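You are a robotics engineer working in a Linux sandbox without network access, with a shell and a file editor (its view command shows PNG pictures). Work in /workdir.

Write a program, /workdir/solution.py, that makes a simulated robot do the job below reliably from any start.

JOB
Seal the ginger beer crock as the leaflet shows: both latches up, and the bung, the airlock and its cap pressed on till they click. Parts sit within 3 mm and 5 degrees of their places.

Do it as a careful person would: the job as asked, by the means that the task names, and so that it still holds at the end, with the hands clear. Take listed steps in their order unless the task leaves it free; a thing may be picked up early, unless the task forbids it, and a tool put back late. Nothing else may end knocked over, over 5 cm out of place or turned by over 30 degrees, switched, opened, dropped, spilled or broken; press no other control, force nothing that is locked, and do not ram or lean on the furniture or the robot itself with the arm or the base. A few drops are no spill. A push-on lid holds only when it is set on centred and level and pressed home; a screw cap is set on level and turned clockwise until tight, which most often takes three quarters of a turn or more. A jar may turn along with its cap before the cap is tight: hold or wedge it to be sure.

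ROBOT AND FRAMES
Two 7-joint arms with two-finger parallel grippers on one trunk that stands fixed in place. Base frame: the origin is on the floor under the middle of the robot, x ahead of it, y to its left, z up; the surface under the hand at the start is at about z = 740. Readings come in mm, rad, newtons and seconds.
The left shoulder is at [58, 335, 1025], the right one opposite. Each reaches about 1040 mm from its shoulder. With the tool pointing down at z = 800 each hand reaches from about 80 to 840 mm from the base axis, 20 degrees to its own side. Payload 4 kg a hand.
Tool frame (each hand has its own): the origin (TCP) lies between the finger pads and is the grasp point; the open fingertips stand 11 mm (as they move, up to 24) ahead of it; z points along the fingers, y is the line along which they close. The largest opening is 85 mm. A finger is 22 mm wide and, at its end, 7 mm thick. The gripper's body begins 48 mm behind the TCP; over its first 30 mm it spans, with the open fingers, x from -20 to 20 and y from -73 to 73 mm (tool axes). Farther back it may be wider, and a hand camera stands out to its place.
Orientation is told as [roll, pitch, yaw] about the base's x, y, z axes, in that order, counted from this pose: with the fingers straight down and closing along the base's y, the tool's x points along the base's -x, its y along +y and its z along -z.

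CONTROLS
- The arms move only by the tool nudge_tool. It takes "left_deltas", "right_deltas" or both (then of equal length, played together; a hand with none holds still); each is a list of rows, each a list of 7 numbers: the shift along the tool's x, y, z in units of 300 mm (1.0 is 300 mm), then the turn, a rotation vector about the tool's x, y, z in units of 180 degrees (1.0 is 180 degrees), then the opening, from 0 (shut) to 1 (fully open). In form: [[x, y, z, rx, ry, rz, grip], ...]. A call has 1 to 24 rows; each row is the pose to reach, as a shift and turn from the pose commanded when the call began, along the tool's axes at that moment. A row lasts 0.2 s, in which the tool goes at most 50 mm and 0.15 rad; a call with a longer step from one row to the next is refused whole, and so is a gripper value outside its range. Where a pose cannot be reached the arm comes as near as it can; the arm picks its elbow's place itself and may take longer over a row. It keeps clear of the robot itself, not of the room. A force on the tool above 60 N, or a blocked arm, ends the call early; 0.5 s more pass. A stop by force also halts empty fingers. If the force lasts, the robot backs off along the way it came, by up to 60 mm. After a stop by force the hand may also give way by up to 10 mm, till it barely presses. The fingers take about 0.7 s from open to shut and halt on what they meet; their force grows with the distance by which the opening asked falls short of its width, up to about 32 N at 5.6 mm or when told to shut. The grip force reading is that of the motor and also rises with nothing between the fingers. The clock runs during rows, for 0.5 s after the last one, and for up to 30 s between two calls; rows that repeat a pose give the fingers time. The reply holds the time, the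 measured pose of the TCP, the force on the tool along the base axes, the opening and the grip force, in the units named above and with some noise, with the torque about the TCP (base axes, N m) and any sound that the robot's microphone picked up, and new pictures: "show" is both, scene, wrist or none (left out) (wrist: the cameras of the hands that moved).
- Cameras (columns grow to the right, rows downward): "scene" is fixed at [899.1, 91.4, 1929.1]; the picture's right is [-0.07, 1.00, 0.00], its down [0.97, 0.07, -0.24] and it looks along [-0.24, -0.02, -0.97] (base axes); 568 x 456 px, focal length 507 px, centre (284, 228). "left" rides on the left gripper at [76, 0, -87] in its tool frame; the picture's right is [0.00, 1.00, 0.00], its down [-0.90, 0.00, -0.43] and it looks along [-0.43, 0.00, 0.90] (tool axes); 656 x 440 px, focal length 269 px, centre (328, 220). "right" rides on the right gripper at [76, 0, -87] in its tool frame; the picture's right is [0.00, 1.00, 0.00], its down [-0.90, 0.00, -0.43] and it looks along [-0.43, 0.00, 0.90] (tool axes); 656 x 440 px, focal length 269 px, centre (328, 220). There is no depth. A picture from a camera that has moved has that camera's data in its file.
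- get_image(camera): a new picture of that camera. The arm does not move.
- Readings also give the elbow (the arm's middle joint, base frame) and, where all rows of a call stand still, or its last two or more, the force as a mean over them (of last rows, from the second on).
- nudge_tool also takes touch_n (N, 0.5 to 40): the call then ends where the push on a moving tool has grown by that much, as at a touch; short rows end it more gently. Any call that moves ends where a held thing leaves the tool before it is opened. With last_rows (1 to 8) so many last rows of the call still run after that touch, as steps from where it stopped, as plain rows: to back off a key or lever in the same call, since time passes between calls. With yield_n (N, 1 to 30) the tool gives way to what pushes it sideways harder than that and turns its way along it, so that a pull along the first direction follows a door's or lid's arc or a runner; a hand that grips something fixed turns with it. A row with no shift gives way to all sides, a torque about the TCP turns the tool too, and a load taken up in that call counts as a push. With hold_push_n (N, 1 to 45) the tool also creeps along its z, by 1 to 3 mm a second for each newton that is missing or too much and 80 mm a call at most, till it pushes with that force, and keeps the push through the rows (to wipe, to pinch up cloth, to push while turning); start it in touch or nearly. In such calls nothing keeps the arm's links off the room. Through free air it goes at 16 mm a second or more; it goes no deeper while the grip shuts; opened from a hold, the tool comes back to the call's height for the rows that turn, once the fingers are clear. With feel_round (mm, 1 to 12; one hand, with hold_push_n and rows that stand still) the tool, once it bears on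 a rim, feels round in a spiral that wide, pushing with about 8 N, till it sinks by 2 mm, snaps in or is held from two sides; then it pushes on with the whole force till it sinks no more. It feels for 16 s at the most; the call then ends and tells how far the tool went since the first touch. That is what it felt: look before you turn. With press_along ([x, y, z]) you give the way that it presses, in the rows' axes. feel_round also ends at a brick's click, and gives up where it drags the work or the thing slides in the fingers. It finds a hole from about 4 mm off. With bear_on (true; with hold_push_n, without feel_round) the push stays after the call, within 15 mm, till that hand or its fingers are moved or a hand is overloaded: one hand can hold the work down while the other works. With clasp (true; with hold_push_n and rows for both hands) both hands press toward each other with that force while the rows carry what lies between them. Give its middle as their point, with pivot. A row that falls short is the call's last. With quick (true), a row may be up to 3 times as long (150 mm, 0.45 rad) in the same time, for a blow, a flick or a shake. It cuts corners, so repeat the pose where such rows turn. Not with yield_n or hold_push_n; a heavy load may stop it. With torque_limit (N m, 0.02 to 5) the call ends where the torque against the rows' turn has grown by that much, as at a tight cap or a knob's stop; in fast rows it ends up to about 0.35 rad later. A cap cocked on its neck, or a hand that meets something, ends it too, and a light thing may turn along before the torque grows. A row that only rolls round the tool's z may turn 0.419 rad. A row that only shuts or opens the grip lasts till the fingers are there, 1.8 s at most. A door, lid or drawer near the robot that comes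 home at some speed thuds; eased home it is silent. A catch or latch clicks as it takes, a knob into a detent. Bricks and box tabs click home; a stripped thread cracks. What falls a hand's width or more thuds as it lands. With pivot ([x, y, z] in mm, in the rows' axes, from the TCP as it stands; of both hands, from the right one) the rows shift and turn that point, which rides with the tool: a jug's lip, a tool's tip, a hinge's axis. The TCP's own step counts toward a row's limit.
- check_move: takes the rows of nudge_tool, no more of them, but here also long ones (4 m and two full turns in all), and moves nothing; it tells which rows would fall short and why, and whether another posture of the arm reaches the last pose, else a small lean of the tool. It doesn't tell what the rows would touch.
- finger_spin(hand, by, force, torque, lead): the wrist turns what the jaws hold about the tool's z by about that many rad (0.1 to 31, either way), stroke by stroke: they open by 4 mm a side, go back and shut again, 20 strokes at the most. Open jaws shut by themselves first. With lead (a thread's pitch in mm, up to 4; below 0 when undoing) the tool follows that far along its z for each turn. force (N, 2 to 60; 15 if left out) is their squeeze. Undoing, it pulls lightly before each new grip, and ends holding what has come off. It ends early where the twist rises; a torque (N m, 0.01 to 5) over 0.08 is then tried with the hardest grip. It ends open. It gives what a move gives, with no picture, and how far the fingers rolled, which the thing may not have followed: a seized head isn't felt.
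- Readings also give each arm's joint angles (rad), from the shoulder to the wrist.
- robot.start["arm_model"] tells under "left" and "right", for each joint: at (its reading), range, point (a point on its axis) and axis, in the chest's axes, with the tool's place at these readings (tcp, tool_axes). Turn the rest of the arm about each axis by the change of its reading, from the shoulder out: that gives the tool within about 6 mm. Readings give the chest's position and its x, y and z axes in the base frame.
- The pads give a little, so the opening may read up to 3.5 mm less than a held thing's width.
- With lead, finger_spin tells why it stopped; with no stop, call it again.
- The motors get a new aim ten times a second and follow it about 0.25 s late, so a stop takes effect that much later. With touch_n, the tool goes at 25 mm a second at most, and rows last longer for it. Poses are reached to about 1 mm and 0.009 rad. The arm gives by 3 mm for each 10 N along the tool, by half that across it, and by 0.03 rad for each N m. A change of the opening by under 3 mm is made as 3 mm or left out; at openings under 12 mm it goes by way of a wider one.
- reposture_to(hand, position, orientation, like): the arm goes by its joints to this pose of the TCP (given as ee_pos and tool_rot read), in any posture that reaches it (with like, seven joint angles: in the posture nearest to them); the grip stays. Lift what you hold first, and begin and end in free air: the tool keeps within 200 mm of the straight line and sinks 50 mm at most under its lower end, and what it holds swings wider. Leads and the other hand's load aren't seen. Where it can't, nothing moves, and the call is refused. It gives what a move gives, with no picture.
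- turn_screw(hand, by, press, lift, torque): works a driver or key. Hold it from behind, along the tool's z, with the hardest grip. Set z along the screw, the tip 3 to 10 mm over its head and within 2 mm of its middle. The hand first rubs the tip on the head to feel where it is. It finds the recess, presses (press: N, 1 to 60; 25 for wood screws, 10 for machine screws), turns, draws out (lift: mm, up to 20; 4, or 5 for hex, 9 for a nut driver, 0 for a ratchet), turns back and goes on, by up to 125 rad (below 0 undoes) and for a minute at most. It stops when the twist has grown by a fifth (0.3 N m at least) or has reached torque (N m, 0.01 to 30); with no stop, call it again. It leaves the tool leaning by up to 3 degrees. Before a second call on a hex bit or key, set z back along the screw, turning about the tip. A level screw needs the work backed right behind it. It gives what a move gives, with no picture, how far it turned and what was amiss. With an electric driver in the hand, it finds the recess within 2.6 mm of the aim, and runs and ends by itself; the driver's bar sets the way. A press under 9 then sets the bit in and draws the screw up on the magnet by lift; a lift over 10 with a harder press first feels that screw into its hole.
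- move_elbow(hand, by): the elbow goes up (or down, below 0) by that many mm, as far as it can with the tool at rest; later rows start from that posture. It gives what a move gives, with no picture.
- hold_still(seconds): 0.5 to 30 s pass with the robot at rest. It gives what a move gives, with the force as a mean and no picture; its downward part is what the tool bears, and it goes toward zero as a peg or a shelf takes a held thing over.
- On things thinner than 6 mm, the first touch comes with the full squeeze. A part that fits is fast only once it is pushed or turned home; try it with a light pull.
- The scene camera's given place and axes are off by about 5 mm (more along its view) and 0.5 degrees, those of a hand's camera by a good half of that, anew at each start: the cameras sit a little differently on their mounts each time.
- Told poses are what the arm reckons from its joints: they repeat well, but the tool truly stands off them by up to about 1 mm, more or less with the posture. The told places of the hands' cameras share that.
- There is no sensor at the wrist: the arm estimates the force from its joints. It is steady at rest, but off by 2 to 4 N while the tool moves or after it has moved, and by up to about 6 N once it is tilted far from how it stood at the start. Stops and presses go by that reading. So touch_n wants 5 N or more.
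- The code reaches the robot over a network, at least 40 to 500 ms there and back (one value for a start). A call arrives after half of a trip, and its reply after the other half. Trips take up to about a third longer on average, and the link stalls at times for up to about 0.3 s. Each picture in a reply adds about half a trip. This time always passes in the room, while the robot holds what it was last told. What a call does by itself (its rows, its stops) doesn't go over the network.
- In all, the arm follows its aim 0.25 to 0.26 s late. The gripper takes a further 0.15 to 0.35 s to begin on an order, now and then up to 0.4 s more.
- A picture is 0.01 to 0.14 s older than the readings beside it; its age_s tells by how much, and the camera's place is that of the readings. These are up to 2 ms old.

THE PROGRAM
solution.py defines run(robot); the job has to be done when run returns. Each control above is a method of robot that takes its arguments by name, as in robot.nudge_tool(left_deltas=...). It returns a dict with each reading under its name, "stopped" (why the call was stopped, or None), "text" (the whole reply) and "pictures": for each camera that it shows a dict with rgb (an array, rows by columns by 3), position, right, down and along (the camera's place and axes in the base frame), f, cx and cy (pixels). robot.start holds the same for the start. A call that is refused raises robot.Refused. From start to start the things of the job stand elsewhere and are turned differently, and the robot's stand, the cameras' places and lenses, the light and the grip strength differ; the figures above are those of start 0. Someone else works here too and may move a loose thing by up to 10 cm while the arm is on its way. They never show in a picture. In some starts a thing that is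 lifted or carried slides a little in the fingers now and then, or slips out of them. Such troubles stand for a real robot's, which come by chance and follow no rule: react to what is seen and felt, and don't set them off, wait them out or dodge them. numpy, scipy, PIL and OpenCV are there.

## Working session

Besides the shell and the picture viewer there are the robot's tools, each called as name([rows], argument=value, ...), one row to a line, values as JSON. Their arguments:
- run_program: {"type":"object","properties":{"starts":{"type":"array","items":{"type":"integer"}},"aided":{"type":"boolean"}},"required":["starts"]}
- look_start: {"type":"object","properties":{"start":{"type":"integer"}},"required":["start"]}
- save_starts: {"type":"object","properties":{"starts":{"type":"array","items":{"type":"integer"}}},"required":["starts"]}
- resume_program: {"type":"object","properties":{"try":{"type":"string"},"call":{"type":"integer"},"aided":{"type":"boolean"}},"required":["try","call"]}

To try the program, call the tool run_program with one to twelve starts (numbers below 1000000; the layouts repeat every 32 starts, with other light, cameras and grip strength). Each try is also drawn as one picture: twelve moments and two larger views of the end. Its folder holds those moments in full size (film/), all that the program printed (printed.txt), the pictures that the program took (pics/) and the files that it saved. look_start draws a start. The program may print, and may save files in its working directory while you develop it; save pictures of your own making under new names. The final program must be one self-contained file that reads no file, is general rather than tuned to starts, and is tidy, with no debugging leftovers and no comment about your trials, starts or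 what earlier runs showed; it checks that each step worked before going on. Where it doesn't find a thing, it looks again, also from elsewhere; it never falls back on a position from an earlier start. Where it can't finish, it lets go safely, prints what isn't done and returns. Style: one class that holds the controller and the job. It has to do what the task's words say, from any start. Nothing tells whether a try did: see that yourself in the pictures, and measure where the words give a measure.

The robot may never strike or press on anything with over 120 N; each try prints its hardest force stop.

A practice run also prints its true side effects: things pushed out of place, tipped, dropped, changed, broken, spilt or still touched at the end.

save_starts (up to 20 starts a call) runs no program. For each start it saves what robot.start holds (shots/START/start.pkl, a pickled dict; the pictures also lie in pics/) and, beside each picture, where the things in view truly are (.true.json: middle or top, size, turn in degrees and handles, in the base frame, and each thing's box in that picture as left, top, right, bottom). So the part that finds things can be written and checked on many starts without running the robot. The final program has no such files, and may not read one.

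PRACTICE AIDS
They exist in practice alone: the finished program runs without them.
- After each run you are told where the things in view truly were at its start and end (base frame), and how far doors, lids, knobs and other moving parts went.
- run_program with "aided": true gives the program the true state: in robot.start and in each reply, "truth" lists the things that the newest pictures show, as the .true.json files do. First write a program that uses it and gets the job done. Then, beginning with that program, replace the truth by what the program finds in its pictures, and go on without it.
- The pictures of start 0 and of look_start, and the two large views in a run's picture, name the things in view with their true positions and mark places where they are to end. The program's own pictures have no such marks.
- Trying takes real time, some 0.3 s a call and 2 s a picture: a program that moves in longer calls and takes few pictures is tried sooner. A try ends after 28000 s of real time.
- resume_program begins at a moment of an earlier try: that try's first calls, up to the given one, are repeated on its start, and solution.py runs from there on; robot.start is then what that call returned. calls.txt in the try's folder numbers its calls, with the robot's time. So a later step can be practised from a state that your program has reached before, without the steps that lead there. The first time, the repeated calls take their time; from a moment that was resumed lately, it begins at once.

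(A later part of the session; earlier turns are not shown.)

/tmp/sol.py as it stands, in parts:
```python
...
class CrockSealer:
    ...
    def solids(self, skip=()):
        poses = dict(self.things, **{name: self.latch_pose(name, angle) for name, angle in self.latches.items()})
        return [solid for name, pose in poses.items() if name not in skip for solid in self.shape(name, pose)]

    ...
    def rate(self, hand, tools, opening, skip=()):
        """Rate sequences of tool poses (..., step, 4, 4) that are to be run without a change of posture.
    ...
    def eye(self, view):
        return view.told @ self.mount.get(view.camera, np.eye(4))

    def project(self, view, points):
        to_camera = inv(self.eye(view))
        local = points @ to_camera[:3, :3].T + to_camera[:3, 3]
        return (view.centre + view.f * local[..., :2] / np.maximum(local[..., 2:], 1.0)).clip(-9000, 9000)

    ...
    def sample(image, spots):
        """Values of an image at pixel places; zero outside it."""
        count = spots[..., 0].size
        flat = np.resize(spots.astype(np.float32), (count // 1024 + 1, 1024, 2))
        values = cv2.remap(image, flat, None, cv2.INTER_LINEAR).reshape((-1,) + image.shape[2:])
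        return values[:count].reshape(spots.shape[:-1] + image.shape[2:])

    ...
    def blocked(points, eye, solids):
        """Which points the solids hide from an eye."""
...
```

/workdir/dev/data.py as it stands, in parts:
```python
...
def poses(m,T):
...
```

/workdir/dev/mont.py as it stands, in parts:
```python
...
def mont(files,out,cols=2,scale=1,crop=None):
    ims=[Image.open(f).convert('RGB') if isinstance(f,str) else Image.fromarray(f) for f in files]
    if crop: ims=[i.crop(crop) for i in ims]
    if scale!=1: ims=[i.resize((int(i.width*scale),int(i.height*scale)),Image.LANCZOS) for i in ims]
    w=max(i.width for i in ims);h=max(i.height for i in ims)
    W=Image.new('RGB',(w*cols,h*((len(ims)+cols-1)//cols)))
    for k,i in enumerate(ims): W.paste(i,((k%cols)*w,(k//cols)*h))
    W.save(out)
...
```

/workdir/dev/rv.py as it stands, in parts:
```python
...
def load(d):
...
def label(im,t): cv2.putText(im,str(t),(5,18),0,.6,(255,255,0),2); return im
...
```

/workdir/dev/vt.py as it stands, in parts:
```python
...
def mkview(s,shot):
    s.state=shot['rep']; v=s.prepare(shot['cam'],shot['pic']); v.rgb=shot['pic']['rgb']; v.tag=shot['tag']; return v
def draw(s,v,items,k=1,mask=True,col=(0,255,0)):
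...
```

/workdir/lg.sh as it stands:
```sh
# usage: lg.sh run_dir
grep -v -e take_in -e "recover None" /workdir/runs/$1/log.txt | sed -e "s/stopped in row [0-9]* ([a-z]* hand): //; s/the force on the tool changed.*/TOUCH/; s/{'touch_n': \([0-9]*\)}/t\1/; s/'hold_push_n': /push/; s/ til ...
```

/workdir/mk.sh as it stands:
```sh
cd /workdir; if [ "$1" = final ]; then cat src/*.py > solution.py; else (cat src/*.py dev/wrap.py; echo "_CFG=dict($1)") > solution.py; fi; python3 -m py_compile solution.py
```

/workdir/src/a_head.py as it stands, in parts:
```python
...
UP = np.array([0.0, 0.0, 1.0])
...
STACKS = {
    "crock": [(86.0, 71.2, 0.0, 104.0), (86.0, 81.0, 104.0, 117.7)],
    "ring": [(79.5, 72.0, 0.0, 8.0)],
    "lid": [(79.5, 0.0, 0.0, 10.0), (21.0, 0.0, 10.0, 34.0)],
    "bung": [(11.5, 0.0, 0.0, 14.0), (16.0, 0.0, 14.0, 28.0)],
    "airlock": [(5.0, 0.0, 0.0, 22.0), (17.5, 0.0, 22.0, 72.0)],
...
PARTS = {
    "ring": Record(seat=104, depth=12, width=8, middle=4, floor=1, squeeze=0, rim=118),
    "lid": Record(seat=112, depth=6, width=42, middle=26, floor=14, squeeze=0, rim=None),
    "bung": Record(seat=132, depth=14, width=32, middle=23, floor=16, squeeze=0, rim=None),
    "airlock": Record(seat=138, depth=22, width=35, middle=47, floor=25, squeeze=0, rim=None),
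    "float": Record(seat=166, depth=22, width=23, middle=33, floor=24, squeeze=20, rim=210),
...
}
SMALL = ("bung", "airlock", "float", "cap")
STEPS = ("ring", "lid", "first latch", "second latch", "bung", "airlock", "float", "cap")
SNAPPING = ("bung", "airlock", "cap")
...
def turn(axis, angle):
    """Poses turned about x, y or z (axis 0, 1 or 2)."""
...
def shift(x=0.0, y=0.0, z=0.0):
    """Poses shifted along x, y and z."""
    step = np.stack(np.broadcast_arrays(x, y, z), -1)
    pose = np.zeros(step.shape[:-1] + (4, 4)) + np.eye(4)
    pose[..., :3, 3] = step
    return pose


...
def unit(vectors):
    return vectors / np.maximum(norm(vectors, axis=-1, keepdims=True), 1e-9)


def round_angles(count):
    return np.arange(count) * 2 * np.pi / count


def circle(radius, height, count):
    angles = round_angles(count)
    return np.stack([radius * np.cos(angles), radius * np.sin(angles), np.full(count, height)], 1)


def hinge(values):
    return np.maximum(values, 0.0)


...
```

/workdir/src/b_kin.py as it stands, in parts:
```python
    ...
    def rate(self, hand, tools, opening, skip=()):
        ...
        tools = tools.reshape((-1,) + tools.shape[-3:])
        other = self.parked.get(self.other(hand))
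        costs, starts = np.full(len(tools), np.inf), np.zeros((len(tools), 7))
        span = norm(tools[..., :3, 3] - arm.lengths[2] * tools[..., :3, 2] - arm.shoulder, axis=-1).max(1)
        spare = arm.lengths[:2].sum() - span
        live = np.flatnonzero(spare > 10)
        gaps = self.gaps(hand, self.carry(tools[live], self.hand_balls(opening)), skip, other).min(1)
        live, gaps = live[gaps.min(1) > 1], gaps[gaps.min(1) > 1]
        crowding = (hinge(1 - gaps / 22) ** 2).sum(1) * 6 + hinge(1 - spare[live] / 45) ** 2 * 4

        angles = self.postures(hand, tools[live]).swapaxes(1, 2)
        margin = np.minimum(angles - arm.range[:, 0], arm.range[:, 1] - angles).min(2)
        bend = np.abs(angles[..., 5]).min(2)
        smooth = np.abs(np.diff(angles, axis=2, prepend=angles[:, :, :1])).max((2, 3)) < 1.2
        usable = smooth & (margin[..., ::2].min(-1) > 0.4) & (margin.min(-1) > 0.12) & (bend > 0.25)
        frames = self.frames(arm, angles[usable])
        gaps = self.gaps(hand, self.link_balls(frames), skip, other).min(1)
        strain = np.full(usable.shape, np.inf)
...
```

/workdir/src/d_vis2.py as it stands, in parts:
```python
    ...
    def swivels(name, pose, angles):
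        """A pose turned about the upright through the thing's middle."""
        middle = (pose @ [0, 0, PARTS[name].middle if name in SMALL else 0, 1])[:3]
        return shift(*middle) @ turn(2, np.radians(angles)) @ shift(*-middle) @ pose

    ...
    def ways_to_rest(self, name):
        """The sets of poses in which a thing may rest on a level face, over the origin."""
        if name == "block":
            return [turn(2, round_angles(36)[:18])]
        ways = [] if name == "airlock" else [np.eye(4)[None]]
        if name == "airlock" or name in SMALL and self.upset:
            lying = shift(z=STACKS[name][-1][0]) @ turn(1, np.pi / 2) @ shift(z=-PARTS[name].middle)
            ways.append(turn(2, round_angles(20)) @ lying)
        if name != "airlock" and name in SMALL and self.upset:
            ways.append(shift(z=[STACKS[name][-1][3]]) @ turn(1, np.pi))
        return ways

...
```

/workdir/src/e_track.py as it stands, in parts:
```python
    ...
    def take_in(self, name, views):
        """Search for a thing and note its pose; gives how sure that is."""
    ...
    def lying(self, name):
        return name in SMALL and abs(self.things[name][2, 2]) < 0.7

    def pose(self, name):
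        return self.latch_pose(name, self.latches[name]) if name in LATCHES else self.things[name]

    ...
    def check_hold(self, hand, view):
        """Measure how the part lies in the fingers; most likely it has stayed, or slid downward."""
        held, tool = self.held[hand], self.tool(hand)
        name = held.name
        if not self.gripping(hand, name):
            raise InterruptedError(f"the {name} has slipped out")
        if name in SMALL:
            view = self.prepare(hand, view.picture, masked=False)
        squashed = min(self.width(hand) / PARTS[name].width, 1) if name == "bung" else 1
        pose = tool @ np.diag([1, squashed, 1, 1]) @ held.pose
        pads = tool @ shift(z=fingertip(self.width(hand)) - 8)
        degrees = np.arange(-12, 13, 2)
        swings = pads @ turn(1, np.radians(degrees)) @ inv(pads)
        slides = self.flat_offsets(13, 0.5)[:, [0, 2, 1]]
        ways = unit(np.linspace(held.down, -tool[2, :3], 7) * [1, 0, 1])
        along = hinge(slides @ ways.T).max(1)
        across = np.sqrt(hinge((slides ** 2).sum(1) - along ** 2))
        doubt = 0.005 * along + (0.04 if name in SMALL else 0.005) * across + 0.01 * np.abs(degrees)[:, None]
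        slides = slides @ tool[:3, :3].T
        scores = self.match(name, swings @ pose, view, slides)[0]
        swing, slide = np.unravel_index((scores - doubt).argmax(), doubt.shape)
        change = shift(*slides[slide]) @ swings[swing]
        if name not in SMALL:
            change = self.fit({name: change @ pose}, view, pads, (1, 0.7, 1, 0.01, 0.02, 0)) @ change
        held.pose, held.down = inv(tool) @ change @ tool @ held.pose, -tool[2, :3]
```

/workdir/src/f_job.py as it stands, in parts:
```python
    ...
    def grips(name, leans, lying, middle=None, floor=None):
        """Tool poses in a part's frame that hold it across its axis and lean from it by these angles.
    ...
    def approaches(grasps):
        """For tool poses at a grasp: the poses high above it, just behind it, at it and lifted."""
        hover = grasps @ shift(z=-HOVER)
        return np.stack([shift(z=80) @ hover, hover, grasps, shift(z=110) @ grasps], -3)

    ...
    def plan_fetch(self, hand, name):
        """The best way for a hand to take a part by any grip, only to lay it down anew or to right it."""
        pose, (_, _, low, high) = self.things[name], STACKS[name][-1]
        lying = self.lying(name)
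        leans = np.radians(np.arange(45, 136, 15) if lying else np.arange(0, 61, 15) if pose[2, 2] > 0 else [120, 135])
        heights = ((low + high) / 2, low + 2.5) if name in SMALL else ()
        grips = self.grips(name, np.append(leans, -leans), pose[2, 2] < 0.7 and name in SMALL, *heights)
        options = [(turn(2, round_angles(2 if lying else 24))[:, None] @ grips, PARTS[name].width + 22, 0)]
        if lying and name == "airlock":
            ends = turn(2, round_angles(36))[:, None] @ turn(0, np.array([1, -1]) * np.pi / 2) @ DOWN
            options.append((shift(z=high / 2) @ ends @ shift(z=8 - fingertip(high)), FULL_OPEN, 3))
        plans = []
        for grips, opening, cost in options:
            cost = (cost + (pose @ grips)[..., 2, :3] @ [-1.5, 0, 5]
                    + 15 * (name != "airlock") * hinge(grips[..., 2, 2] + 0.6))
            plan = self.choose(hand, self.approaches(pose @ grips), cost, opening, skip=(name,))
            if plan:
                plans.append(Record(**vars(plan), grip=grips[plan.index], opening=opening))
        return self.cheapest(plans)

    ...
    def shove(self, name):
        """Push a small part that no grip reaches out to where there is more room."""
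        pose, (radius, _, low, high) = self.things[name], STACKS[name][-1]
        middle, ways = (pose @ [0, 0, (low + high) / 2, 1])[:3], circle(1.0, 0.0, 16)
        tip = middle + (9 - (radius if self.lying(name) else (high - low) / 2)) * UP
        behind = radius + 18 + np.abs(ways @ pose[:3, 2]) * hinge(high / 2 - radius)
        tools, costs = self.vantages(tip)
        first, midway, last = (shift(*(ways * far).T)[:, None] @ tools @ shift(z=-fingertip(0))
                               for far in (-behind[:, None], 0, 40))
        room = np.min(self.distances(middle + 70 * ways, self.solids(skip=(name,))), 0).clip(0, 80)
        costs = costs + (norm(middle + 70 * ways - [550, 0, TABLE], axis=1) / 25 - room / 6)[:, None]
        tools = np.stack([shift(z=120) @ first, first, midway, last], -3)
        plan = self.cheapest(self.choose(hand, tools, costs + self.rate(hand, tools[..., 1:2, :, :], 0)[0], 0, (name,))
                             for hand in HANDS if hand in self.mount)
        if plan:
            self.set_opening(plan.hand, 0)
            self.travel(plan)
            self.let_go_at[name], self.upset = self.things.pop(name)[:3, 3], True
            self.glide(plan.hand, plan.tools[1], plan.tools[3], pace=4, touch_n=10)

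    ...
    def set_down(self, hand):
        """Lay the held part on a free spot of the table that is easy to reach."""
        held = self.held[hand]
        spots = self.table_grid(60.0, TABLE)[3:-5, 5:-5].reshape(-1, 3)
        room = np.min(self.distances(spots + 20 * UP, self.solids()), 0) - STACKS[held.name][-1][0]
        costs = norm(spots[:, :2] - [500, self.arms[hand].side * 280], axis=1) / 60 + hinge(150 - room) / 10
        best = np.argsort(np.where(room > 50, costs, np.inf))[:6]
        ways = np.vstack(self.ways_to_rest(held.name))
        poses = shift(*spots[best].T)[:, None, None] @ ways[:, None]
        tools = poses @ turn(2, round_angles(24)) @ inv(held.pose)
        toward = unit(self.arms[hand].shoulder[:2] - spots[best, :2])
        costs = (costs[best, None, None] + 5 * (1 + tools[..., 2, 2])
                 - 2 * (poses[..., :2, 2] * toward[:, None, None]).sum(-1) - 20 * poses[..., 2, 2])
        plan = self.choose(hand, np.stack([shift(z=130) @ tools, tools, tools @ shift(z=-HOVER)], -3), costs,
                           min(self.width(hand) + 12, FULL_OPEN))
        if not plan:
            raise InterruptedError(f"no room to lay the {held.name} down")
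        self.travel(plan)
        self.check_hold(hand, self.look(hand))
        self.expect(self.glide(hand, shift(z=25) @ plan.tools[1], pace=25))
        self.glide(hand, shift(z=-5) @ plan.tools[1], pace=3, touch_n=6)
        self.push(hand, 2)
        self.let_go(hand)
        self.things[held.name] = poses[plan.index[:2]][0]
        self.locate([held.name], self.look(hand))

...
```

```bash
cd /workdir && cat > /tmp/e1.py <<'EOF'
from dev.ed import *
rep('''SMALL = ("bung", "airlock", "float", "cap")
''','''# The small parts, each with the height of the middle of its bulk.
SMALL = {"bung": 16.0, "airlock": 47.0, "float": 18.5, "cap": 7.5}
''')
rep('''PARTS[name].middle if name in SMALL else 0, 1])[:3]''','''SMALL.get(name, 0), 1])[:3]''')
rep('''shift(z=-PARTS[name].middle)''','''shift(z=-SMALL[name])''')
rep('''            cost = (cost + (pose @ grips)[..., 2, :3] @ [-1.5, 0, 5]
                    + 15 * (name != "airlock") * hinge(grips[..., 2, 2] + 0.6))
''','''            cannot_stand = lying and name != "airlock" and grips[..., 2, 2] > -0.7
            cost = cost + (pose @ grips)[..., 2, :3] @ [-1.5, 0, 5] + 25 * cannot_stand
''')
rep('''                 - 2 * (poses[..., :2, 2] * toward''','''                 - 8 * (poses[..., :2, 2] * toward''')
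rep('''- 20 * poses[..., 2, 2])''','''- 30 * poses[..., 2, 2])''')
rep('''        middle, ways = (pose @ [0, 0, (low + high) / 2, 1])[:3], circle(1.0, 0.0, 16)
        tip = middle + (9 - (radius if self.lying(name) else (high - low) / 2)) * UP
''','''        middle, ways = (pose @ [0, 0, SMALL[name], 1])[:3], circle(1.0, 0.0, 16)
        tip = middle + (9 - (radius if self.lying(name) else high / 2)) * UP
''')
rep('''        pose, (radius, _, low, high) = self.things[name], STACKS[name][-1]
        middle, ways''','''        pose, (radius, _, _, high) = self.things[name], STACKS[name][-1]
        middle, ways''')
EOF
PYTHONPATH=. python3 /tmp/e1.py; grep -n "SMALL" src/*.py | grep -v "in SMALL" | cut -c1-150; cat > ls.sh <<'EOF'
# short log
sh /workdir/lg.sh $1 | grep -E "=====|pick |confirm|recover|DROP|lands|EXC|END|Trace|Error|heard" | grep -v -E "snap|click" | cut -c1-125
EOF
sh mk.sh "resume=('024_start11',50),step='bung',recover=True" && echo ok
```

```text
src/a_head.py:89:SMALL = {"bung": 16.0, "airlock": 47.0, "float": 18.5, "cap": 7.5}
src/d_vis2.py:12:        middle = (pose @ [0, 0, SMALL.get(name, 0), 1])[:3]
src/d_vis2.py:121:            lying = shift(z=STACKS[name][-1][0]) @ turn(1, np.pi / 2) @ shift(z=-SMALL[name])
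src/e_track.py:20:        hidden = self.blocked(eyes, place + 25 * UP, self.solids(skip=SMALL)).reshape(2, -1)
src/f_job.py:131:        middle, ways = (pose @ [0, 0, SMALL[name], 1])[:3], circle(1.0, 0.0, 16)
src/f_job.py:259:        plan = self.prepare_hand(lambda hand, _: self.choose(hand, ways, 10 * costs, opening, skip=SMALL), name)
ok
```

resume_program(try="runs/024_start11", call=280, aided=true)

```text
start 11: the program ran to its end; ended at 2484 s after 1155 calls; force stops 0; side effects: none; picture: runs/026_start11/film.png
truly, at the start (base frame, mm): stoneware crock middle [672.0, -64.0, 799.0], turned -80.0 degrees; sealing ring middle [751.0, -508.0, 756.0], turned -100.0 degrees; crock lid middle [624.0, 179.0, 757.0], turned -119.0 degrees; airlock float middle [824.0, -312.0, 787.0], turned -75.0 degrees; rubber bung middle [776.0, -325.0, 783.0], turned -75.0 degrees; airlock middle [648.0, -242.0, 757.0], turned -33.0 degrees; airlock cap middle [868.0, -301.0, 776.0], turned -75.0 degrees; left crock latch middle [651.0, 58.0, 821.0], turned to 100.0 degrees (shut 0.0, open 100.0); right crock latch middle [694.0, -187.0, 821.0], turned to 100.0 degrees (shut 0.0, open 100.0)
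truly, at the end (base frame, mm): stoneware crock middle [674.0, -67.0, 799.0], turned -80.0 degrees; sealing ring middle [673.0, -66.0, 848.0], turned -69.0 degrees; crock lid middle [673.0, -68.0, 869.0], turned -134.0 degrees; airlock float middle [441.0, 120.0, 758.0], turned -121.0 degrees; airlock middle [674.0, -68.0, 914.0], turned 136.0 degrees; airlock cap middle [501.0, 298.0, 747.0], turned -160.0 degrees; right crock latch middle [688.0, -154.0, 859.0], turned to -0.0 degrees (shut 0.0, open 100.0)
truly, parts that move: left crock latch turns from 0 (shut) to 100 (open) degrees: 100 at the start, -0 to 100 on the way, -0 at the end; right crock latch turns from 0 (shut) to 100 (open) degrees: 100 at the start, -0 to 100 on the way, -0 at the end
bung: the bung is out of reach
float: the float is out of reach
float: the float is out of reach
float: the float is out of reach
float: the float is out of reach
float: the float is out of reach
float: no clear way for the left arm
float: it found no way there; nothing moved
Not done: float, cap.
```

```bash
cd /workdir && sh ls.sh 026_start11 | head -50
```

```text
[9 t549] ===== bung cpu 14
[9 t549] pick bung right cost -0.0 lean 135 open 54
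[30 t593] pick bung right cost 22.9 lean 105 open 54
[50 t622] pick bung right cost 22.4 lean 105 open 54
[70 t650] pick bung right cost 22.4 lean 105 open 54
[90 t679] pick bung right cost 22.4 lean 105 open 54
[110 t708] pick bung right cost 22.4 lean 105 open 54
[130 t736] pick bung right cost 22.4 lean 105 open 54
[168 t822] pick bung left cost 1.9 lean 45 open 54
[195 t882] pick bung left cost 6.5 lean 20 open 54
[222 t925] #63 confirm bung 0.73 0.00 err 0.3 -0.6 -0.0
[222 t925] ===== airlock cpu 55
[222 t925] pick airlock right cost 6.2 lean 82 open 57
[252 t982] #70 confirm airlock 0.62 0.00 err 0.7 -0.3 -0.0 tilt 0.0/1
[252 t982] ===== float cpu 57
[252 t982] pick float right cost -1.6 lean 135 open 45
[279 t1032] pick float right cost 24.2 lean 105 open 45
[299 t1061] pick float right cost 23.7 lean 105 open 45
[319 t1089] pick float right cost 23.6 lean 105 open 45
[339 t1117] pick float right cost 23.6 lean 105 open 45
[359 t1145] pick float right cost 23.6 lean 105 open 45
[379 t1173] pick float right cost 23.6 lean 105 open 45
[417 t1252] pick float right cost 24.6 lean 105 open 45
[437 t1288] pick float right cost 23.3 lean 105 open 45
[457 t1316] pick float right cost 23.3 lean 105 open 45
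[477 t1344] pick float right cost 23.3 lean 105 open 45
[497 t1372] pick float right cost 23.3 lean 105 open 45
[517 t1400] pick float right cost 23.3 lean 105 open 45
[537 t1429] pick float right cost 23.3 lean 105 open 45
[576 t1514] pick float right cost 24.0 lean 90 open 45
[597 t1556] pick float right cost 24.0 lean 90 open 45
[617 t1583] pick float right cost 24.0 lean 90 open 45
[637 t1611] pick float right cost 24.0 lean 90 open 45
[657 t1639] pick float right cost 24.0 lean 90 open 45
[677 t1668] pick float right cost 24.0 lean 90 open 45
[697 t1697] pick float right cost 24.0 lean 90 open 45
[736 t1780] pick float right cost 23.5 lean 90 open 45
[756 t1812] pick float right cost 23.6 lean 90 open 45
[776 t1840] pick float right cost 23.6 lean 90 open 45
[796 t1868] pick float right cost 23.6 lean 90 open 45
[816 t1896] pick float right cost 23.6 lean 90 open 45
[836 t1924] pick float right cost 23.6 lean 90 open 45
[856 t1952] pick float right cost 23.6 lean 90 open 45
[894 t2032] pick float right cost 24.0 lean 90 open 45
[915 t2073] pick float right cost 24.0 lean 90 open 45
[935 t2101] pick float right cost 24.0 lean 90 open 45
[955 t2129] pick float right cost 24.0 lean 90 open 45
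[975 t2157] pick float right cost 24.1 lean 90 open 45
[995 t2185] pick float right cost 24.0 lean 90 open 45
[1015 t2214] pick float right cost 24.0 lean 90 open 45
```

```bash
cd /workdir && cat > t31.py <<'EOF'
from dev.rv import *
start,S=load('026_start11')
i=[k for k,x in enumerate(S) if x['n']>=299][0]
s,v=at(start,S,i); name='float'
print(s.things[name][:3,3],s.things[name][:3,2], s.held)
W=s.ways_to_rest(name)[1]
g=m.turn(2,m.round_angles(2))[:,None]@s.grips(name,np.radians([45,-45]),True,18.5,2.5)
for x,y in ((440,-300),(500,-300),(560,-360),(620,-300),(500,300),(620,300),(740,300)):
    P=m.shift(x,y,740)@W
    for h in m.HANDS:
        c=s.rate(h,s.approaches(P[:,None,None]@g),45,skip=(name,))[0].reshape(20,-1).min(1)
        print(x,y,h[0],' '.join('  .' if not np.isfinite(a) else f'{a:3.0f}' for a in c))
print(np.degrees(np.arctan2(W[:,1,2],W[:,0,2])).round())
EOF
OMP_NUM_THREADS=1 python3 t31.py
```

```text
[ 518.5 -300.   751.5] [-1.  0.  0.] {'left': None, 'right': None}
440 -300 l   .   .   .   3   3   3   3   3   3   3   .   .   .   .   .   .   .   .   .   .
440 -300 r   .   .   5   4   3   3   3   3   .   .   .   .   .   3   4   .   4   3   3   4
500 -300 l   .   .   .   .   3   3   3   3   .   .   .   .   .   .   .   .   .   .   .   .
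500 -300 r   .   .   .   .   3   3   3   3   3   .   .   .   .   3   4   .   4   3   .   .
560 -360 l   .   .   .   .   .   3   3   4   .   .   .   .   .   .   .   .   .   .   .   .
560 -360 r   .   .   .   5   4   3   3   3   3   .   .   .   3   .   .   .   .   .   .   .
620 -300 l   .   .   .   .   .   .   4   3   3   .   .   .   .   .   .   .   .   .   .   .
620 -300 r   .   .   .   .   .   .   4   3   3   3   3   3   3   3   4   .   4   .   .   .
500 300 l   .   .   .   .   .   .   .   .   .   .   .   .   .   .   .   .   .   .   .   .
500 300 r   .   .   .   .   .   .   .   .   .   .   .   .   .   .   .   .   .   .   .   .
620 300 l   .   .   .   .   .   .   .   .   .   .   3   3   3   3   3   3   5   .   .   .
620 300 r   .   .   .   .   .   .   .   .   .   .   .   .   4   3   3   3   .   .   .   .
740 300 l   .   .   .   .   .   .   .   .   .   .   3   3   3   3   3   .   .   .   .   .
740 300 r   .   .   .   .   .   .   .   .   .   .   .   6   3   3   .   .   .   .   .   .
[   0.   18.   36.   54.   72.   90.  108.  126.  144.  162.  180. -162. -144. -126. -108.  -90.  -72.  -54.  -36.  -18.]
```

```bash
cd /workdir && cat > /tmp/e1.py <<'EOF'
from dev.ed import *
rep('''        toward = unit(self.arms[hand].shoulder[:2] - spots[best, :2])
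        costs = (costs[best, None, None] + 5 * (1 + tools[..., 2, 2])
                 - 8 * (poses[..., :2, 2] * toward[:, None, None]).sum(-1) - 30 * poses[..., 2, 2])
''','''        costs = costs[best, None, None] + 5 * tools[..., 2, 2] - 30 * poses[..., 2, 2]
        if held.name in SMALL:
            # A lying part is best taken up again by a hand that leans toward its top.
            again = turn(2, np.array([0, np.pi])) @ self.grips(held.name, np.radians([45, -45]), True)
            costs += 2 * self.rate(hand, self.approaches(poses @ again), 60)[0].min(-1, keepdims=True).clip(0, 12)
''')
EOF
PYTHONPATH=. python3 /tmp/e1.py; sh mk.sh; sh lg.sh 026_start11 | tail -22 | cut -c1-140; tail -32 runs/026_start11/calls.txt | cut -c1-60 | tr '\n' ';'; python3 - <<'EOF'
from dev.rv import *
start,S=load('026_start11')
i=[k for k,x in enumerate(S) if x['n']>=299][0]
s,v=at(start,S,i)
W=s.ways_to_rest('float')[1]
again=m.turn(2,np.array([0,np.pi]))@s.grips('float',np.radians([45,-45]),True)
print((W[0]@again)[:,2,2])
EOF
```

```text
[1095 t2361] #317 locate float 0.78 518.0 -299.0 751.5 err 1.5 0.0 0.5 tilt 90.0/89
[1095 t2361] pick float right cost 24.4 lean 75 open 45
[1098 t2365] #318 locate float 0.80 517.0 -299.4 751.5 err 0.5 -0.4 0.5 tilt 90.0/89
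[1100 t2367] #319 locate float 0.77 518.1 -299.1 751.5 err 1.6 -0.1 0.5 tilt 90.0/89
[1102 t2371]    r t12 [494.8, -298.7, 768.6] F [-1, 0, 2] w 45.2  
[1104 t2373] #320 hold float 0.63 d -0.7 0.0 -0.6 w 22.8 err 1.1 -0.8 0.7 tilt 92.0/90 true 0.6 0.8 18.7
[1107 t2377] #321 hold float 0.63 d 0.0 -0.0 0.5 w 22.8 err 0.9 -1.4 0.4 tilt 92.0/90 true 0.3 1.4 19.0
[1109 t2379] #322 hold float 0.61 d -0.0 -0.0 0.0 w 22.8 err 1.5 -1.2 0.6 tilt 90.1/92 true 1.0 1.1 19.1
[1111 t2385]    r t6 [495.1, -299.4, 769.5] F [-1, 1, 2] w 22.8  TOUCH
[1112 t2387]    r {push2} [495.0, -300.7, 769.6] F [0, 2, 1] w 22.8  
[1115 t2390] #323 locate float 0.82 517.0 -298.5 751.5 err 0.5 -0.4 0.5 tilt 90.0/89
[1115 t2390] pick float left cost 8.3 lean 45 open 45
[1123 t2422] #324 locate float 0.77 516.4 -297.7 751.5 err -0.1 0.2 0.5 tilt 90.0/89
[1125 t2424] #325 locate float 0.80 516.4 -297.3 751.5 err -0.1 0.5 0.5 tilt 90.0/89
[1127 t2428]    l t12 [481.5, -297.3, 767.2] F [-1, 0, 2] w 45.2  
[1129 t2430] #326 hold float 0.70 d 1.7 -0.0 0.1 w 23.2 err 0.2 0.9 1.0 tilt 92.0/90 true -0.2 1.0 24.8
[1132 t2434] #327 hold float 0.62 d 0.0 0.0 -0.0 w 23.2 err -0.4 0.4 0.3 tilt 91.9/90 true 0.7 0.5 24.7
[1141 t2469] #328 hold float 0.53 d -7.5 -0.0 9.5 w 22.8 err -9.2 -9.2 0.7 tilt 0.3/179 true 2.5 -0.0 24.7
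[1143 t2474]    l t6 [452.4, 131.8, 776.0] F [-2, -1, 0] w 22.8  TOUCH
[1144 t2476]    l {push2} [452.5, 131.7, 776.0] F [-2, -1, 1] w 22.8  
[1147 t2480] #329 locate float 0.66 436.1 117.2 740.0 err -4.9 -2.8 0.5 tilt 0.0/180
[1148 t2484] END cpu 208.96186676
1397 2396.0 s reposture_to;1398 2400.1 s reposture_to;1399 2409.7 s reposture_to;1400 2413.6 s reposture_to;1401 2418.8 s reposture_to;1402 2422.2 s reposture_to;1403 2422.4 s get_image;1404 2424.0 s nudge_tool;1405 2424.3 s get_image;1406 2425.7 s nudge_tool;1407 2428.1 s nudge_tool;1408 2430.1 s nudge_tool;1409 2430.4 s get_image;1410 2432.4 s nudge_tool;1411 2433.9 s nudge_tool;1412 2434.2 s get_image;1413 2441.0 s nudge_tool;1414 2446.9 s reposture_to;1415 2450.1 s reposture_to;1416 2452.0 s reposture_to;1417 2458.9 s reposture_to;1418 2462.5 s reposture_to;1419 2466.3 s reposture_to;1420 2468.9 s reposture_to;1421 2469.2 s get_image;1422 2471.4 s nudge_tool;1423 2474.4 s nudge_tool;1424 2476.3 s nudge_tool;1425 2477.9 s nudge_tool;1426 2479.8 s nudge_tool;1427 2480.1 s get_image;1428 2484.0 s reposture_to;[0.71 0.71]
```

```bash
cd /workdir && cat > /tmp/e1.py <<'EOF'
from dev.ed import *
rep('''np.radians([45, -45]), True)''','''np.radians([-45, 45]), True)''')
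rep('''        crowding = (hinge(1 - gaps / 22) ** 2).sum(1) * 6 + hinge(1 - spare[live] / 45) ** 2 * 4
''','''        crowding = ((hinge(1 - gaps / 22) ** 2).sum(1) * 6 + hinge(1 - spare[live] / 45) ** 2 * 4
                    + hinge(-arm.side * tools[live, 0, 1, 3] - 150) / 30)
''')
rep('''        doubt = 0.005 * along + (0.04 if name in SMALL else 0.005) * across + 0.01 * np.abs(degrees)[:, None]
''','''        doubt = 0.005 * (along + across) + 0.01 * np.abs(degrees)[:, None]
        if name in SMALL:
            doubt += 0.03 * hinge(along - 7.5) + 0.035 * across
''')
EOF
PYTHONPATH=. python3 /tmp/e1.py; sh mk.sh "resume=('024_start11',50),step='bung',recover=True" && echo ok
```

```text
ok
```

resume_program(try="runs/024_start11", call=280, aided=true)

```text
start 11: the program ran to its end; ended at 1004 s after 262 calls; force stops 0; side effects: none; picture: runs/027_start11/film.png
truly, at the start (base frame, mm): stoneware crock middle [672.0, -64.0, 799.0], turned -80.0 degrees; sealing ring middle [751.0, -508.0, 756.0], turned -100.0 degrees; crock lid middle [624.0, 179.0, 757.0], turned -119.0 degrees; airlock float middle [824.0, -312.0, 787.0], turned -75.0 degrees; rubber bung middle [776.0, -325.0, 783.0], turned -75.0 degrees; airlock middle [648.0, -242.0, 757.0], turned -33.0 degrees; airlock cap middle [868.0, -301.0, 776.0], turned -75.0 degrees; left crock latch middle [651.0, 58.0, 821.0], turned to 100.0 degrees (shut 0.0, open 100.0); right crock latch middle [694.0, -187.0, 821.0], turned to 100.0 degrees (shut 0.0, open 100.0)
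truly, at the end (base frame, mm): stoneware crock middle [674.0, -67.0, 799.0], turned -80.0 degrees; sealing ring middle [673.0, -66.0, 848.0], turned -70.0 degrees; crock lid middle [674.0, -68.0, 869.0], turned -134.0 degrees; rubber bung middle [674.0, -68.0, 886.0], turned 72.0 degrees; airlock middle [674.0, -68.0, 914.0], turned 136.0 degrees; airlock cap middle [673.0, -68.0, 946.0], turned -100.0 degrees; right crock latch middle [688.0, -154.0, 859.0], turned to -0.0 degrees (shut 0.0, open 100.0)
truly, parts that move: left crock latch turns from 0 (shut) to 100 (open) degrees: 100 at the start, -0 to 100 on the way, -0 at the end; right crock latch turns from 0 (shut) to 100 (open) degrees: 100 at the start, -0 to 100 on the way, -0 at the end
The crock is sealed.
```

```bash
cd /workdir && sh ls.sh 027_start11 | head -40
```

```text
[9 t554] ===== bung cpu 18
[9 t554] pick bung right cost -0.0 lean 135 open 54
[30 t595] pick bung right cost 0.5 lean 45 open 54
[54 t640] pick bung right cost 5.9 lean 10 open 54
[80 t684] #22 confirm bung 0.83 0.00 err 0.5 0.6 -0.0 tilt 0.0/1
[80 t684] ===== airlock cpu 24
[80 t684] pick airlock right cost 6.3 lean 82 open 57
[108 t733] #29 confirm airlock 0.55 0.00 err 1.1 -0.4 -0.0
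[108 t733] ===== float cpu 26
[108 t733] pick float right cost -1.6 lean 135 open 45
[133 t779] pick float right cost 0.5 lean 45 open 45
[156 t819] pick float right cost 6.2 lean 10 open 45
[181 t854] #49 confirm float 0.38 0.00 err 0.4 -1.7 -0.5
[181 t854] ===== cap cpu 31
[181 t854] pick cap left cost 0.2 lean 135 open 64
[205 t904] pick cap left cost -0.7 lean 45 open 64
[230 t953] pick cap left cost 8.7 lean 20 open 64
[256 t994] #68 confirm cap 0.78 0.00 err 0.7 -0.2 -0.5 tilt 0.0/1
[258 t1004] END cpu 35.039251668
```

```bash
cd /workdir && sh mk.sh "resume=('022_start31',97),step='airlock',recover=True" && echo ok
```

```text
ok
```

resume_program(try="runs/022_start31", call=294, aided=true)

```text
start 31: the program ran to its end; ended at 828 s after 84 calls; force stops 0; side effects: none; picture: runs/028_start31/film.png
truly, at the start (base frame, mm): stoneware crock middle [567.0, -65.0, 799.0], turned -121.0 degrees; sealing ring middle [613.0, -446.0, 756.0], turned -84.0 degrees; crock lid middle [688.0, 247.0, 757.0], turned 58.0 degrees; airlock float middle [657.0, -286.0, 787.0], turned -88.0 degrees; rubber bung middle [607.0, -287.0, 783.0], turned -88.0 degrees; airlock middle [784.0, -7.0, 757.0], turned 5.0 degrees; airlock cap middle [702.0, -284.0, 776.0], turned -88.0 degrees; right crock latch middle [503.0, -172.0, 821.0], turned to 100.0 degrees (shut 0.0, open 100.0); left crock latch middle [631.0, 42.0, 821.0], turned to 100.0 degrees (shut 0.0, open 100.0); wooden parts block middle [682.0, -285.0, 754.0], turned -88.0 degrees
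truly, at the end (base frame, mm): stoneware crock middle [650.0, -68.0, 799.0], turned -120.0 degrees; sealing ring middle [650.0, -67.0, 848.0], turned 4.0 degrees; crock lid middle [650.0, -68.0, 869.0], turned 1.0 degrees; airlock float middle [657.0, -286.0, 787.0], turned -88.0 degrees; rubber bung middle [650.0, -68.0, 886.0], turned -66.0 degrees; airlock middle [783.0, -4.0, 757.0], turned 163.0 degrees; airlock cap middle [702.0, -284.0, 776.0], turned -88.0 degrees; right crock latch middle [605.0, -145.0, 859.0], turned to -0.0 degrees (shut 0.0, open 100.0)
truly, parts that move: right crock latch turns from 0 (shut) to 100 (open) degrees: 100 at the start, -0 to 100 on the way, -0 at the end; left crock latch turns from 0 (shut) to 100 (open) degrees: 100 at the start, -0 to 100 on the way, -0 at the end
airlock: the airlock is out of reach
airlock: the airlock is out of reach
airlock: the airlock is out of reach
airlock: the airlock is out of reach
airlock: the airlock is out of reach
airlock: the airlock is out of reach
airlock: the airlock is out of reach
Not done: airlock, float, cap.
```

```bash
cd /workdir && sh ls.sh 028_start31 | head -30; sh mk.sh "resume=('022_start28',59),step='bung',recover=True" && echo ok
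```

```text
[12 t598] ===== airlock cpu 14
[84 t828] END cpu 91.819181736
ok
```

resume_program(try="runs/022_start28", call=181, aided=true)

```text
start 28: the program crashed; ended at 426 s after 31 calls; force stops 0; side effects: none; picture: runs/029_start28/film.png
truly, at the start (base frame, mm): stoneware crock middle [581.0, -111.0, 799.0], turned -69.0 degrees; sealing ring middle [613.0, -482.0, 756.0], turned -105.0 degrees; crock lid middle [632.0, 172.0, 757.0], turned 110.0 degrees; airlock float middle [498.0, -305.0, 787.0], turned -102.0 degrees; rubber bung middle [449.0, -295.0, 783.0], turned -102.0 degrees; airlock middle [776.0, -472.0, 757.0], turned -170.0 degrees; airlock cap middle [542.0, -314.0, 776.0], turned -102.0 degrees; left crock latch middle [535.0, 5.0, 821.0], turned to 100.0 degrees (shut 0.0, open 100.0); right crock latch middle [626.0, -227.0, 821.0], turned to 100.0 degrees (shut 0.0, open 100.0); wooden parts block middle [523.0, -310.0, 754.0], turned -102.0 degrees; leaflet middle [857.0, -61.0, 873.0], turned -93.0 degrees; wooden cross rest middle [613.0, -482.0, 746.0], turned -105.0 degrees
truly, at the end (base frame, mm): stoneware crock middle [581.0, -111.0, 799.0], turned -68.0 degrees; crock lid middle [580.0, -110.0, 869.0], turned -34.0 degrees; airlock float middle [498.0, -305.0, 787.0], turned -102.0 degrees; airlock middle [776.0, -472.0, 757.0], turned -170.0 degrees; right crock latch middle [614.0, -193.0, 859.0], turned to -0.0 degrees (shut 0.0, open 100.0); wooden parts block middle [523.0, -310.0, 754.0], turned -102.0 degrees; left crock latch middle [547.0, -29.0, 859.0], turned to -0.0 degrees (shut 0.0, open 100.0); leaflet middle [857.0, -61.0, 873.0], turned -93.0 degrees
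truly, parts that move: left crock latch turns from 0 (shut) to 100 (open) degrees: 100 at the start, -0 to 100 on the way, -0 at the end; right crock latch turns from 0 (shut) to 100 (open) degrees: 100 at the start, -0 to 100 on the way, -0 at the end
Traceback (most recent call last):
  File "solution.py", line 1770, in run
    if _CFG.get('recover'): s.recover(STEPS[0],True)
                            ~~~~~~~~~^^^^^^^^^^^^^^^
  File "solution.py", line 1756, in recover
    s.say('recover',''.join(_tb.format_exc().splitlines()[-1:])); return super().recover(*a,**k)
                                                                         ~~~~~~~~~~~~~~~^^^^^^^^
  File "solution.py", line 1631, in recover
    self.survey(step)
    ~~~~~~~~~~~^^^^^^
  File "solution.py", line 1029, in survey
    self.search(name, views, scores[name])
    ~~~~~~~~~~~^^^^^^^^^^^^^^^^^^^^^^^^^^^
  File "solution.py", line 1046, in search
    raise InterruptedError(f"the {name} isn't to be seen")
InterruptedError: the bung isn't to be seen
```

```bash
cd /workdir && sh ls.sh 029_start28 | head -30; sh mk.sh "resume=('022_start53',66),step='bung',recover=True" && echo ok
```

```text
ok
```

resume_program(try="runs/022_start53", call=197, aided=true)

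```text
start 53: the program ran to its end; ended at 785 s after 216 calls; force stops 0; side effects: none; picture: runs/030_start53/film.png
truly, at the start (base frame, mm): stoneware crock middle [621.0, 16.0, 799.0], turned -64.0 degrees; sealing ring middle [641.0, -346.0, 756.0], turned -85.0 degrees; crock lid middle [533.0, 305.0, 757.0], turned 66.0 degrees; airlock float middle [696.0, -181.0, 787.0], turned -91.0 degrees; rubber bung middle [646.0, -180.0, 783.0], turned -91.0 degrees; airlock middle [754.0, 219.0, 757.0], turned -35.0 degrees; airlock cap middle [741.0, -182.0, 776.0], turned -91.0 degrees; right crock latch middle [676.0, -96.0, 821.0], turned to 100.0 degrees (shut 0.0, open 100.0); left crock latch middle [567.0, 128.0, 821.0], turned to 100.0 degrees (shut 0.0, open 100.0); wooden parts block middle [721.0, -182.0, 754.0], turned -91.0 degrees; wooden cross rest middle [641.0, -346.0, 746.0], turned -85.0 degrees
truly, at the end (base frame, mm): stoneware crock middle [618.0, 20.0, 799.0], turned -63.0 degrees; sealing ring middle [620.0, 19.0, 848.0], turned 6.0 degrees; crock lid middle [618.0, 19.0, 869.0], turned -17.0 degrees; airlock float middle [619.0, 20.0, 925.0], turned -87.0 degrees; rubber bung middle [618.0, 19.0, 886.0], turned 126.0 degrees; airlock middle [618.0, 19.0, 914.0], turned 90.0 degrees; airlock cap middle [618.0, 19.0, 946.0], turned -61.0 degrees; left crock latch middle [577.0, 99.0, 859.0], turned to -0.0 degrees (shut 0.0, open 100.0)
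truly, parts that move: right crock latch turns from 0 (shut) to 100 (open) degrees: 100 at the start, -0 to 100 on the way, -0 at the end; left crock latch turns from 0 (shut) to 100 (open) degrees: 100 at the start, -0 to 100 on the way, -0 at the end
bung: the bung is out of reach
The crock is sealed.
```

```bash
cd /workdir && sh ls.sh 030_start53 | head -30
```

```text
[13 t418] ===== bung cpu 16
[32 t478] pick bung left cost 9.4 lean 135 open 54
[55 t526] pick bung left cost 0.8 lean 45 open 54
[81 t574] pick bung left cost 4.1 lean 0 open 54
[110 t618] #28 confirm bung 0.74 0.00 err -0.8 -0.2 -0.0
[110 t618] ===== airlock cpu 37
[110 t618] pick airlock left cost -2.1 lean 105 open 57
[132 t653] pick airlock left cost 5.3 lean 58 open 57
[162 t702] #41 confirm airlock 0.61 0.00 err -0.1 -1.3 -0.0
[162 t702] ===== float cpu 42
[162 t702] pick float right cost 5.1 lean 10 open 45
[189 t743] #49 confirm float 0.53 0.00 err -0.4 -0.2 -0.5
[189 t743] ===== cap cpu 43
[189 t743] pick cap right cost 5.6 lean 10 open 64
[215 t781] #56 confirm cap 0.86 0.00 err 0.1 1.1 -0.5
[216 t785] END cpu 44.844236934
```

```bash
cd /workdir && grep -E "take_in (airlock|lid)|  [lr] |nudge" runs/028_start31/log.txt | cut -c1-140 | head -24; grep -E "take_in bung" runs/029_start28/log.txt | cut -c1-120; python3 - <<'EOF'
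import pickle
S=pickle.load(open('/workdir/runs/028_start31/shots.pkl','rb')); print([(i,x['n'],x['cam'][0]) for i,x in enumerate(S)][:14])
EOF
ls runs/029_start28 runs/029_start28/pics | head -60 | tr '\n' ' '
```

```text
[9 t583] take_in lid 0.89 650 -69 852 err -0.4 -1.0 -0.0 tilt 0.0/0
[9 t583] take_in airlock 0.45 738 64 758 err -1.1 0.6 0.5 tilt 90.0/90
[12 t598] take_in airlock 0.51 738 63 758 err -0.8 0.4 0.5 tilt 90.0/90
[16 t614]    nudge l {'touch_n': 10} [689.2, 63.8, 795.9] F [0, 1, 0] w 0.0  
[17 t620]    nudge l {'touch_n': 10} [735.8, 16.4, 768.3] F [0, 2, 0] w 0.0  
[18 t621]    nudge l {'touch_n': 10} [746.4, 5.2, 768.2] F [-1, 2, -1] w 0.0  
[28 t640] take_in lid 0.82 649 -68 852 err -0.5 -0.3 -0.0 tilt 0.0/0
[28 t640] take_in airlock 0.59 794 30 758 err -0.4 -0.3 0.5 tilt 90.0/91
[30 t650] take_in airlock 0.64 793 31 758 err 0.3 -0.0 0.5 tilt 90.0/91
[39 t672] take_in lid 0.77 649 -69 852 err -0.8 -0.7 -0.0 tilt 0.0/0
[39 t672] take_in airlock 0.50 792 30 758 err -2.4 -0.5 0.5 tilt 90.0/91
[41 t683] take_in airlock 0.57 792 30 758 err -0.2 -0.6 0.5 tilt 90.0/91
[50 t704] take_in lid 0.81 648 -69 852 err -2.2 -0.8 -0.0 tilt 0.0/0
[50 t704] take_in airlock 0.49 792 30 758 err -2.4 -0.5 0.5 tilt 90.0/91
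[52 t720] take_in airlock 0.64 792 30 758 err -1.6 0.2 0.5 tilt 90.0/91
[60 t740] take_in lid 0.81 648 -69 852 err -1.5 -0.8 -0.0 tilt 0.0/0
[60 t740] take_in airlock 0.49 792 30 758 err -2.5 -0.5 0.5 tilt 90.0/91
[62 t750] take_in airlock 0.56 792 30 758 err -0.3 -0.6 0.5 tilt 90.0/91
[71 t772] take_in lid 0.82 649 -69 852 err -1.5 -0.8 -0.0 tilt 0.0/0
[71 t772] take_in airlock 0.49 792 30 758 err -2.4 -0.5 0.5 tilt 90.0/91
[73 t787] take_in airlock 0.64 792 30 758 err -1.7 0.3 0.5 tilt 90.0/91
[81 t808] take_in lid 0.81 648 -69 852 err -2.3 -0.9 -0.0 tilt 0.0/0
[81 t808] take_in airlock 0.49 792 30 758 err -2.4 -0.5 0.5 tilt 90.0/91
[83 t820] take_in airlock 0.63 794 31 758 err 0.1 0.3 0.5 tilt 90.0/91
[11 t352] take_in bung 0.51 631 -213 768 err 1.4 -0.9 0.0 tilt 180.0/180
[13 t362] take_in bung 0.27 543 -22 878 err -81.5 176.8 124.0 tilt 90.0/180
[15 t367] take_in bung 0.27 544 -23 878 err -80.8 175.8 124.0 tilt 90.0/180
[17 t373] take_in bung 0.21 544 -23 878 err -80.8 175.8 124.0 tilt 90.0/180
[20 t381] take_in bung 0.20 544 -23 878 err -80.8 175.8 124.0 tilt 90.0/180
[23 t391] take_in bung 0.20 544 -23 878 err -80.8 175.8 124.0 tilt 90.0/180
[25 t401] take_in bung 0.20 544 -23 878 err -80.8 175.8 124.0 tilt 90.0/180
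[28 t414] take_in bung 0.20 544 -23 878 err -80.8 175.8 124.0 tilt 90.0/180
[31 t426] take_in bung 0.20 544 -23 878 err -80.8 175.8 124.0 tilt 90.0/180
[(0, 2, 'l'), (1, 5, 'r'), (2, 7, 's'), (3, 9, 'r'), (4, 12, 'l'), (5, 21, 'l'), (6, 24, 'r'), (7, 26, 's'), (8, 28, 'r'), (9, 30, 'r'), (10, 34, 'l'), (11, 37, 'r'), (12, 39, 's'), (13, 41, 'r')]
runs/029_start28: calls.txt film film.png log.txt pics printed.txt solution.py  runs/029_start28/pics: 215_scene.json 215_scene.png 219_left.json 219_left.png 222_right.json 222_right.png 224_scene.json 224_scene.png 226_right.json 226_right.png 228_right.json 228_right.png 231_right.json 231_right.png 233_right.json 233_right.png 236_right.json 236_right.png 240_left.json 240_left.png 242_left.json 242_left.png 246_right.json 246_right.png 249_left.json 249_left.png 
```

```bash
cd /workdir && python3 - <<'EOF'
from dev.rv import *
I=[label(cv2.imread(f'runs/029_start28/pics/{n}.png')[...,::-1].copy(),n) for n in ('224_scene','226_right','228_right')]
start,S=load('028_start31')
for i in (4,7,9):
    s,v=at(start,S,i); I.append(label(draw(s,v,[],mask=False),i))
mont(I,'m.png',3,.8)
EOF
```

```text
(no output)
```

View /workdir/m.png

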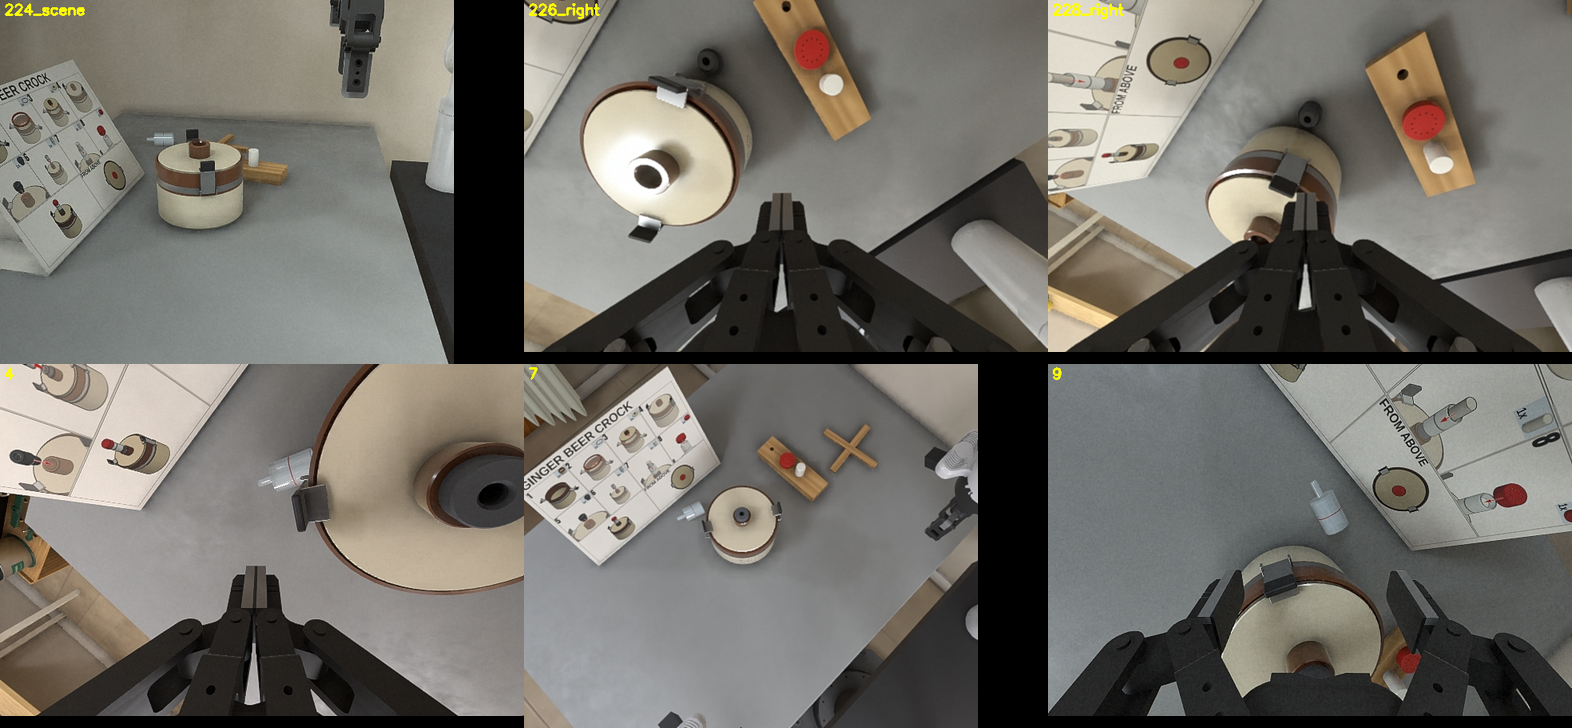

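```bash
cd /workdir && cat > t32.py <<'EOF'
from dev.rv import *
for d in ('024_start11','027_start11','030_start53','022_start28','022_start30','020_start22','020_start17'):
    start,S=load(d); C=[]
    for i,x in enumerate(S):
        t=x['T'].get('bung')
        if not t or t['centre'][2]>790 or any(x['snap']['held'].values()) or i%2: continue
        s,v=at(start,S,i); c=np.array(t['centre'])+[[8,0,4],[-8,0,4],[0,8,4],[0,-8,4]]; u=s.project(v,c)
        if s.sample(v.free,u).min()<.9 or s.blocked(c,s.eye(v)[:3,3],s.solids(skip=('bung',))).any(): continue
        C.append(np.median(s.sample(v.colour,u),0))
    C=np.array(C); print(d,len(C),np.median(C,0),C.std(0),np.percentile(C[:,2],[5,95]))
start,S=load('028_start31'); s,v=at(start,S,10); s.take_in('airlock',[mkview(s,S[i]) for i in (8,9)]); s.state=S[10]['rep']
name='airlock'; pose=s.things[name]; print(pose[:3,3],pose[:3,2])
for roll in (0,10,20):
  for yaw in (0,15,30):
    for op in (57,47):
        R=[]
        for h in m.HANDS:
            leans=np.radians(np.arange(45,136,7.5)); g=s.grips(name,np.append(leans,-leans),True,47,24.5)
            g=m.turn(2,np.radians([roll,-roll,180+roll,180-roll]))[:,None,None]@(m.shift(z=47)@m.turn(0,np.radians([yaw,-yaw]))@m.shift(z=-47))[:,None]@g
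            R.append(s.rate(h,s.approaches(pose@g),op,skip=(name,))[0].min())
        print(roll,yaw,op,np.round(R,1),end=' | ')
    print()
EOF
OMP_NUM_THREADS=1 python3 t32.py
```

```text
024_start11 9 [-0.01  0.05 -0.64] [0.02 0.03 0.31] [-1.18 -0.31]
027_start11 4 [-0.02  0.04 -0.39] [0.01 0.01 0.13] [-0.63 -0.34]
030_start53 8 [-0.01  0.04 -0.75] [0.01 0.02 0.23] [-1.1  -0.47]
022_start28 21 [ 0.   -0.   -0.85] [0.02 0.03 0.33] [-1.33 -0.34]
022_start30 19 [-0.01  0.04 -0.47] [0.02 0.02 0.25] [-0.97 -0.3 ]
020_start22 5 [-0.01  0.04 -0.58] [0.03 0.03 0.12] [-0.6  -0.36]
020_start17 6 [-0.02  0.05 -0.37] [0.01 0.01 0.1 ] [-0.56 -0.3 ]
[793.54  30.77 757.5 ] [-0.26 -0.97  0.  ]
0 0 57 [inf inf] | 0 0 47 [inf inf] | 
0 15 57 [inf inf] | 0 15 47 [inf inf] | 
0 30 57 [8.7 inf] | 0 30 47 [7.4 inf] | 
10 0 57 [inf inf] | 10 0 47 [inf inf] | 
10 15 57 [7.1 inf] | 10 15 47 [6.3 inf] | 
10 30 57 [10.6  inf] | 10 30 47 [9.4 inf] | 
20 0 57 [inf inf] | 20 0 47 [inf inf] | 
20 15 57 [inf inf] | 20 15 47 [inf inf] | 
20 30 57 [inf inf] | 20 30 47 [inf inf] | 
```

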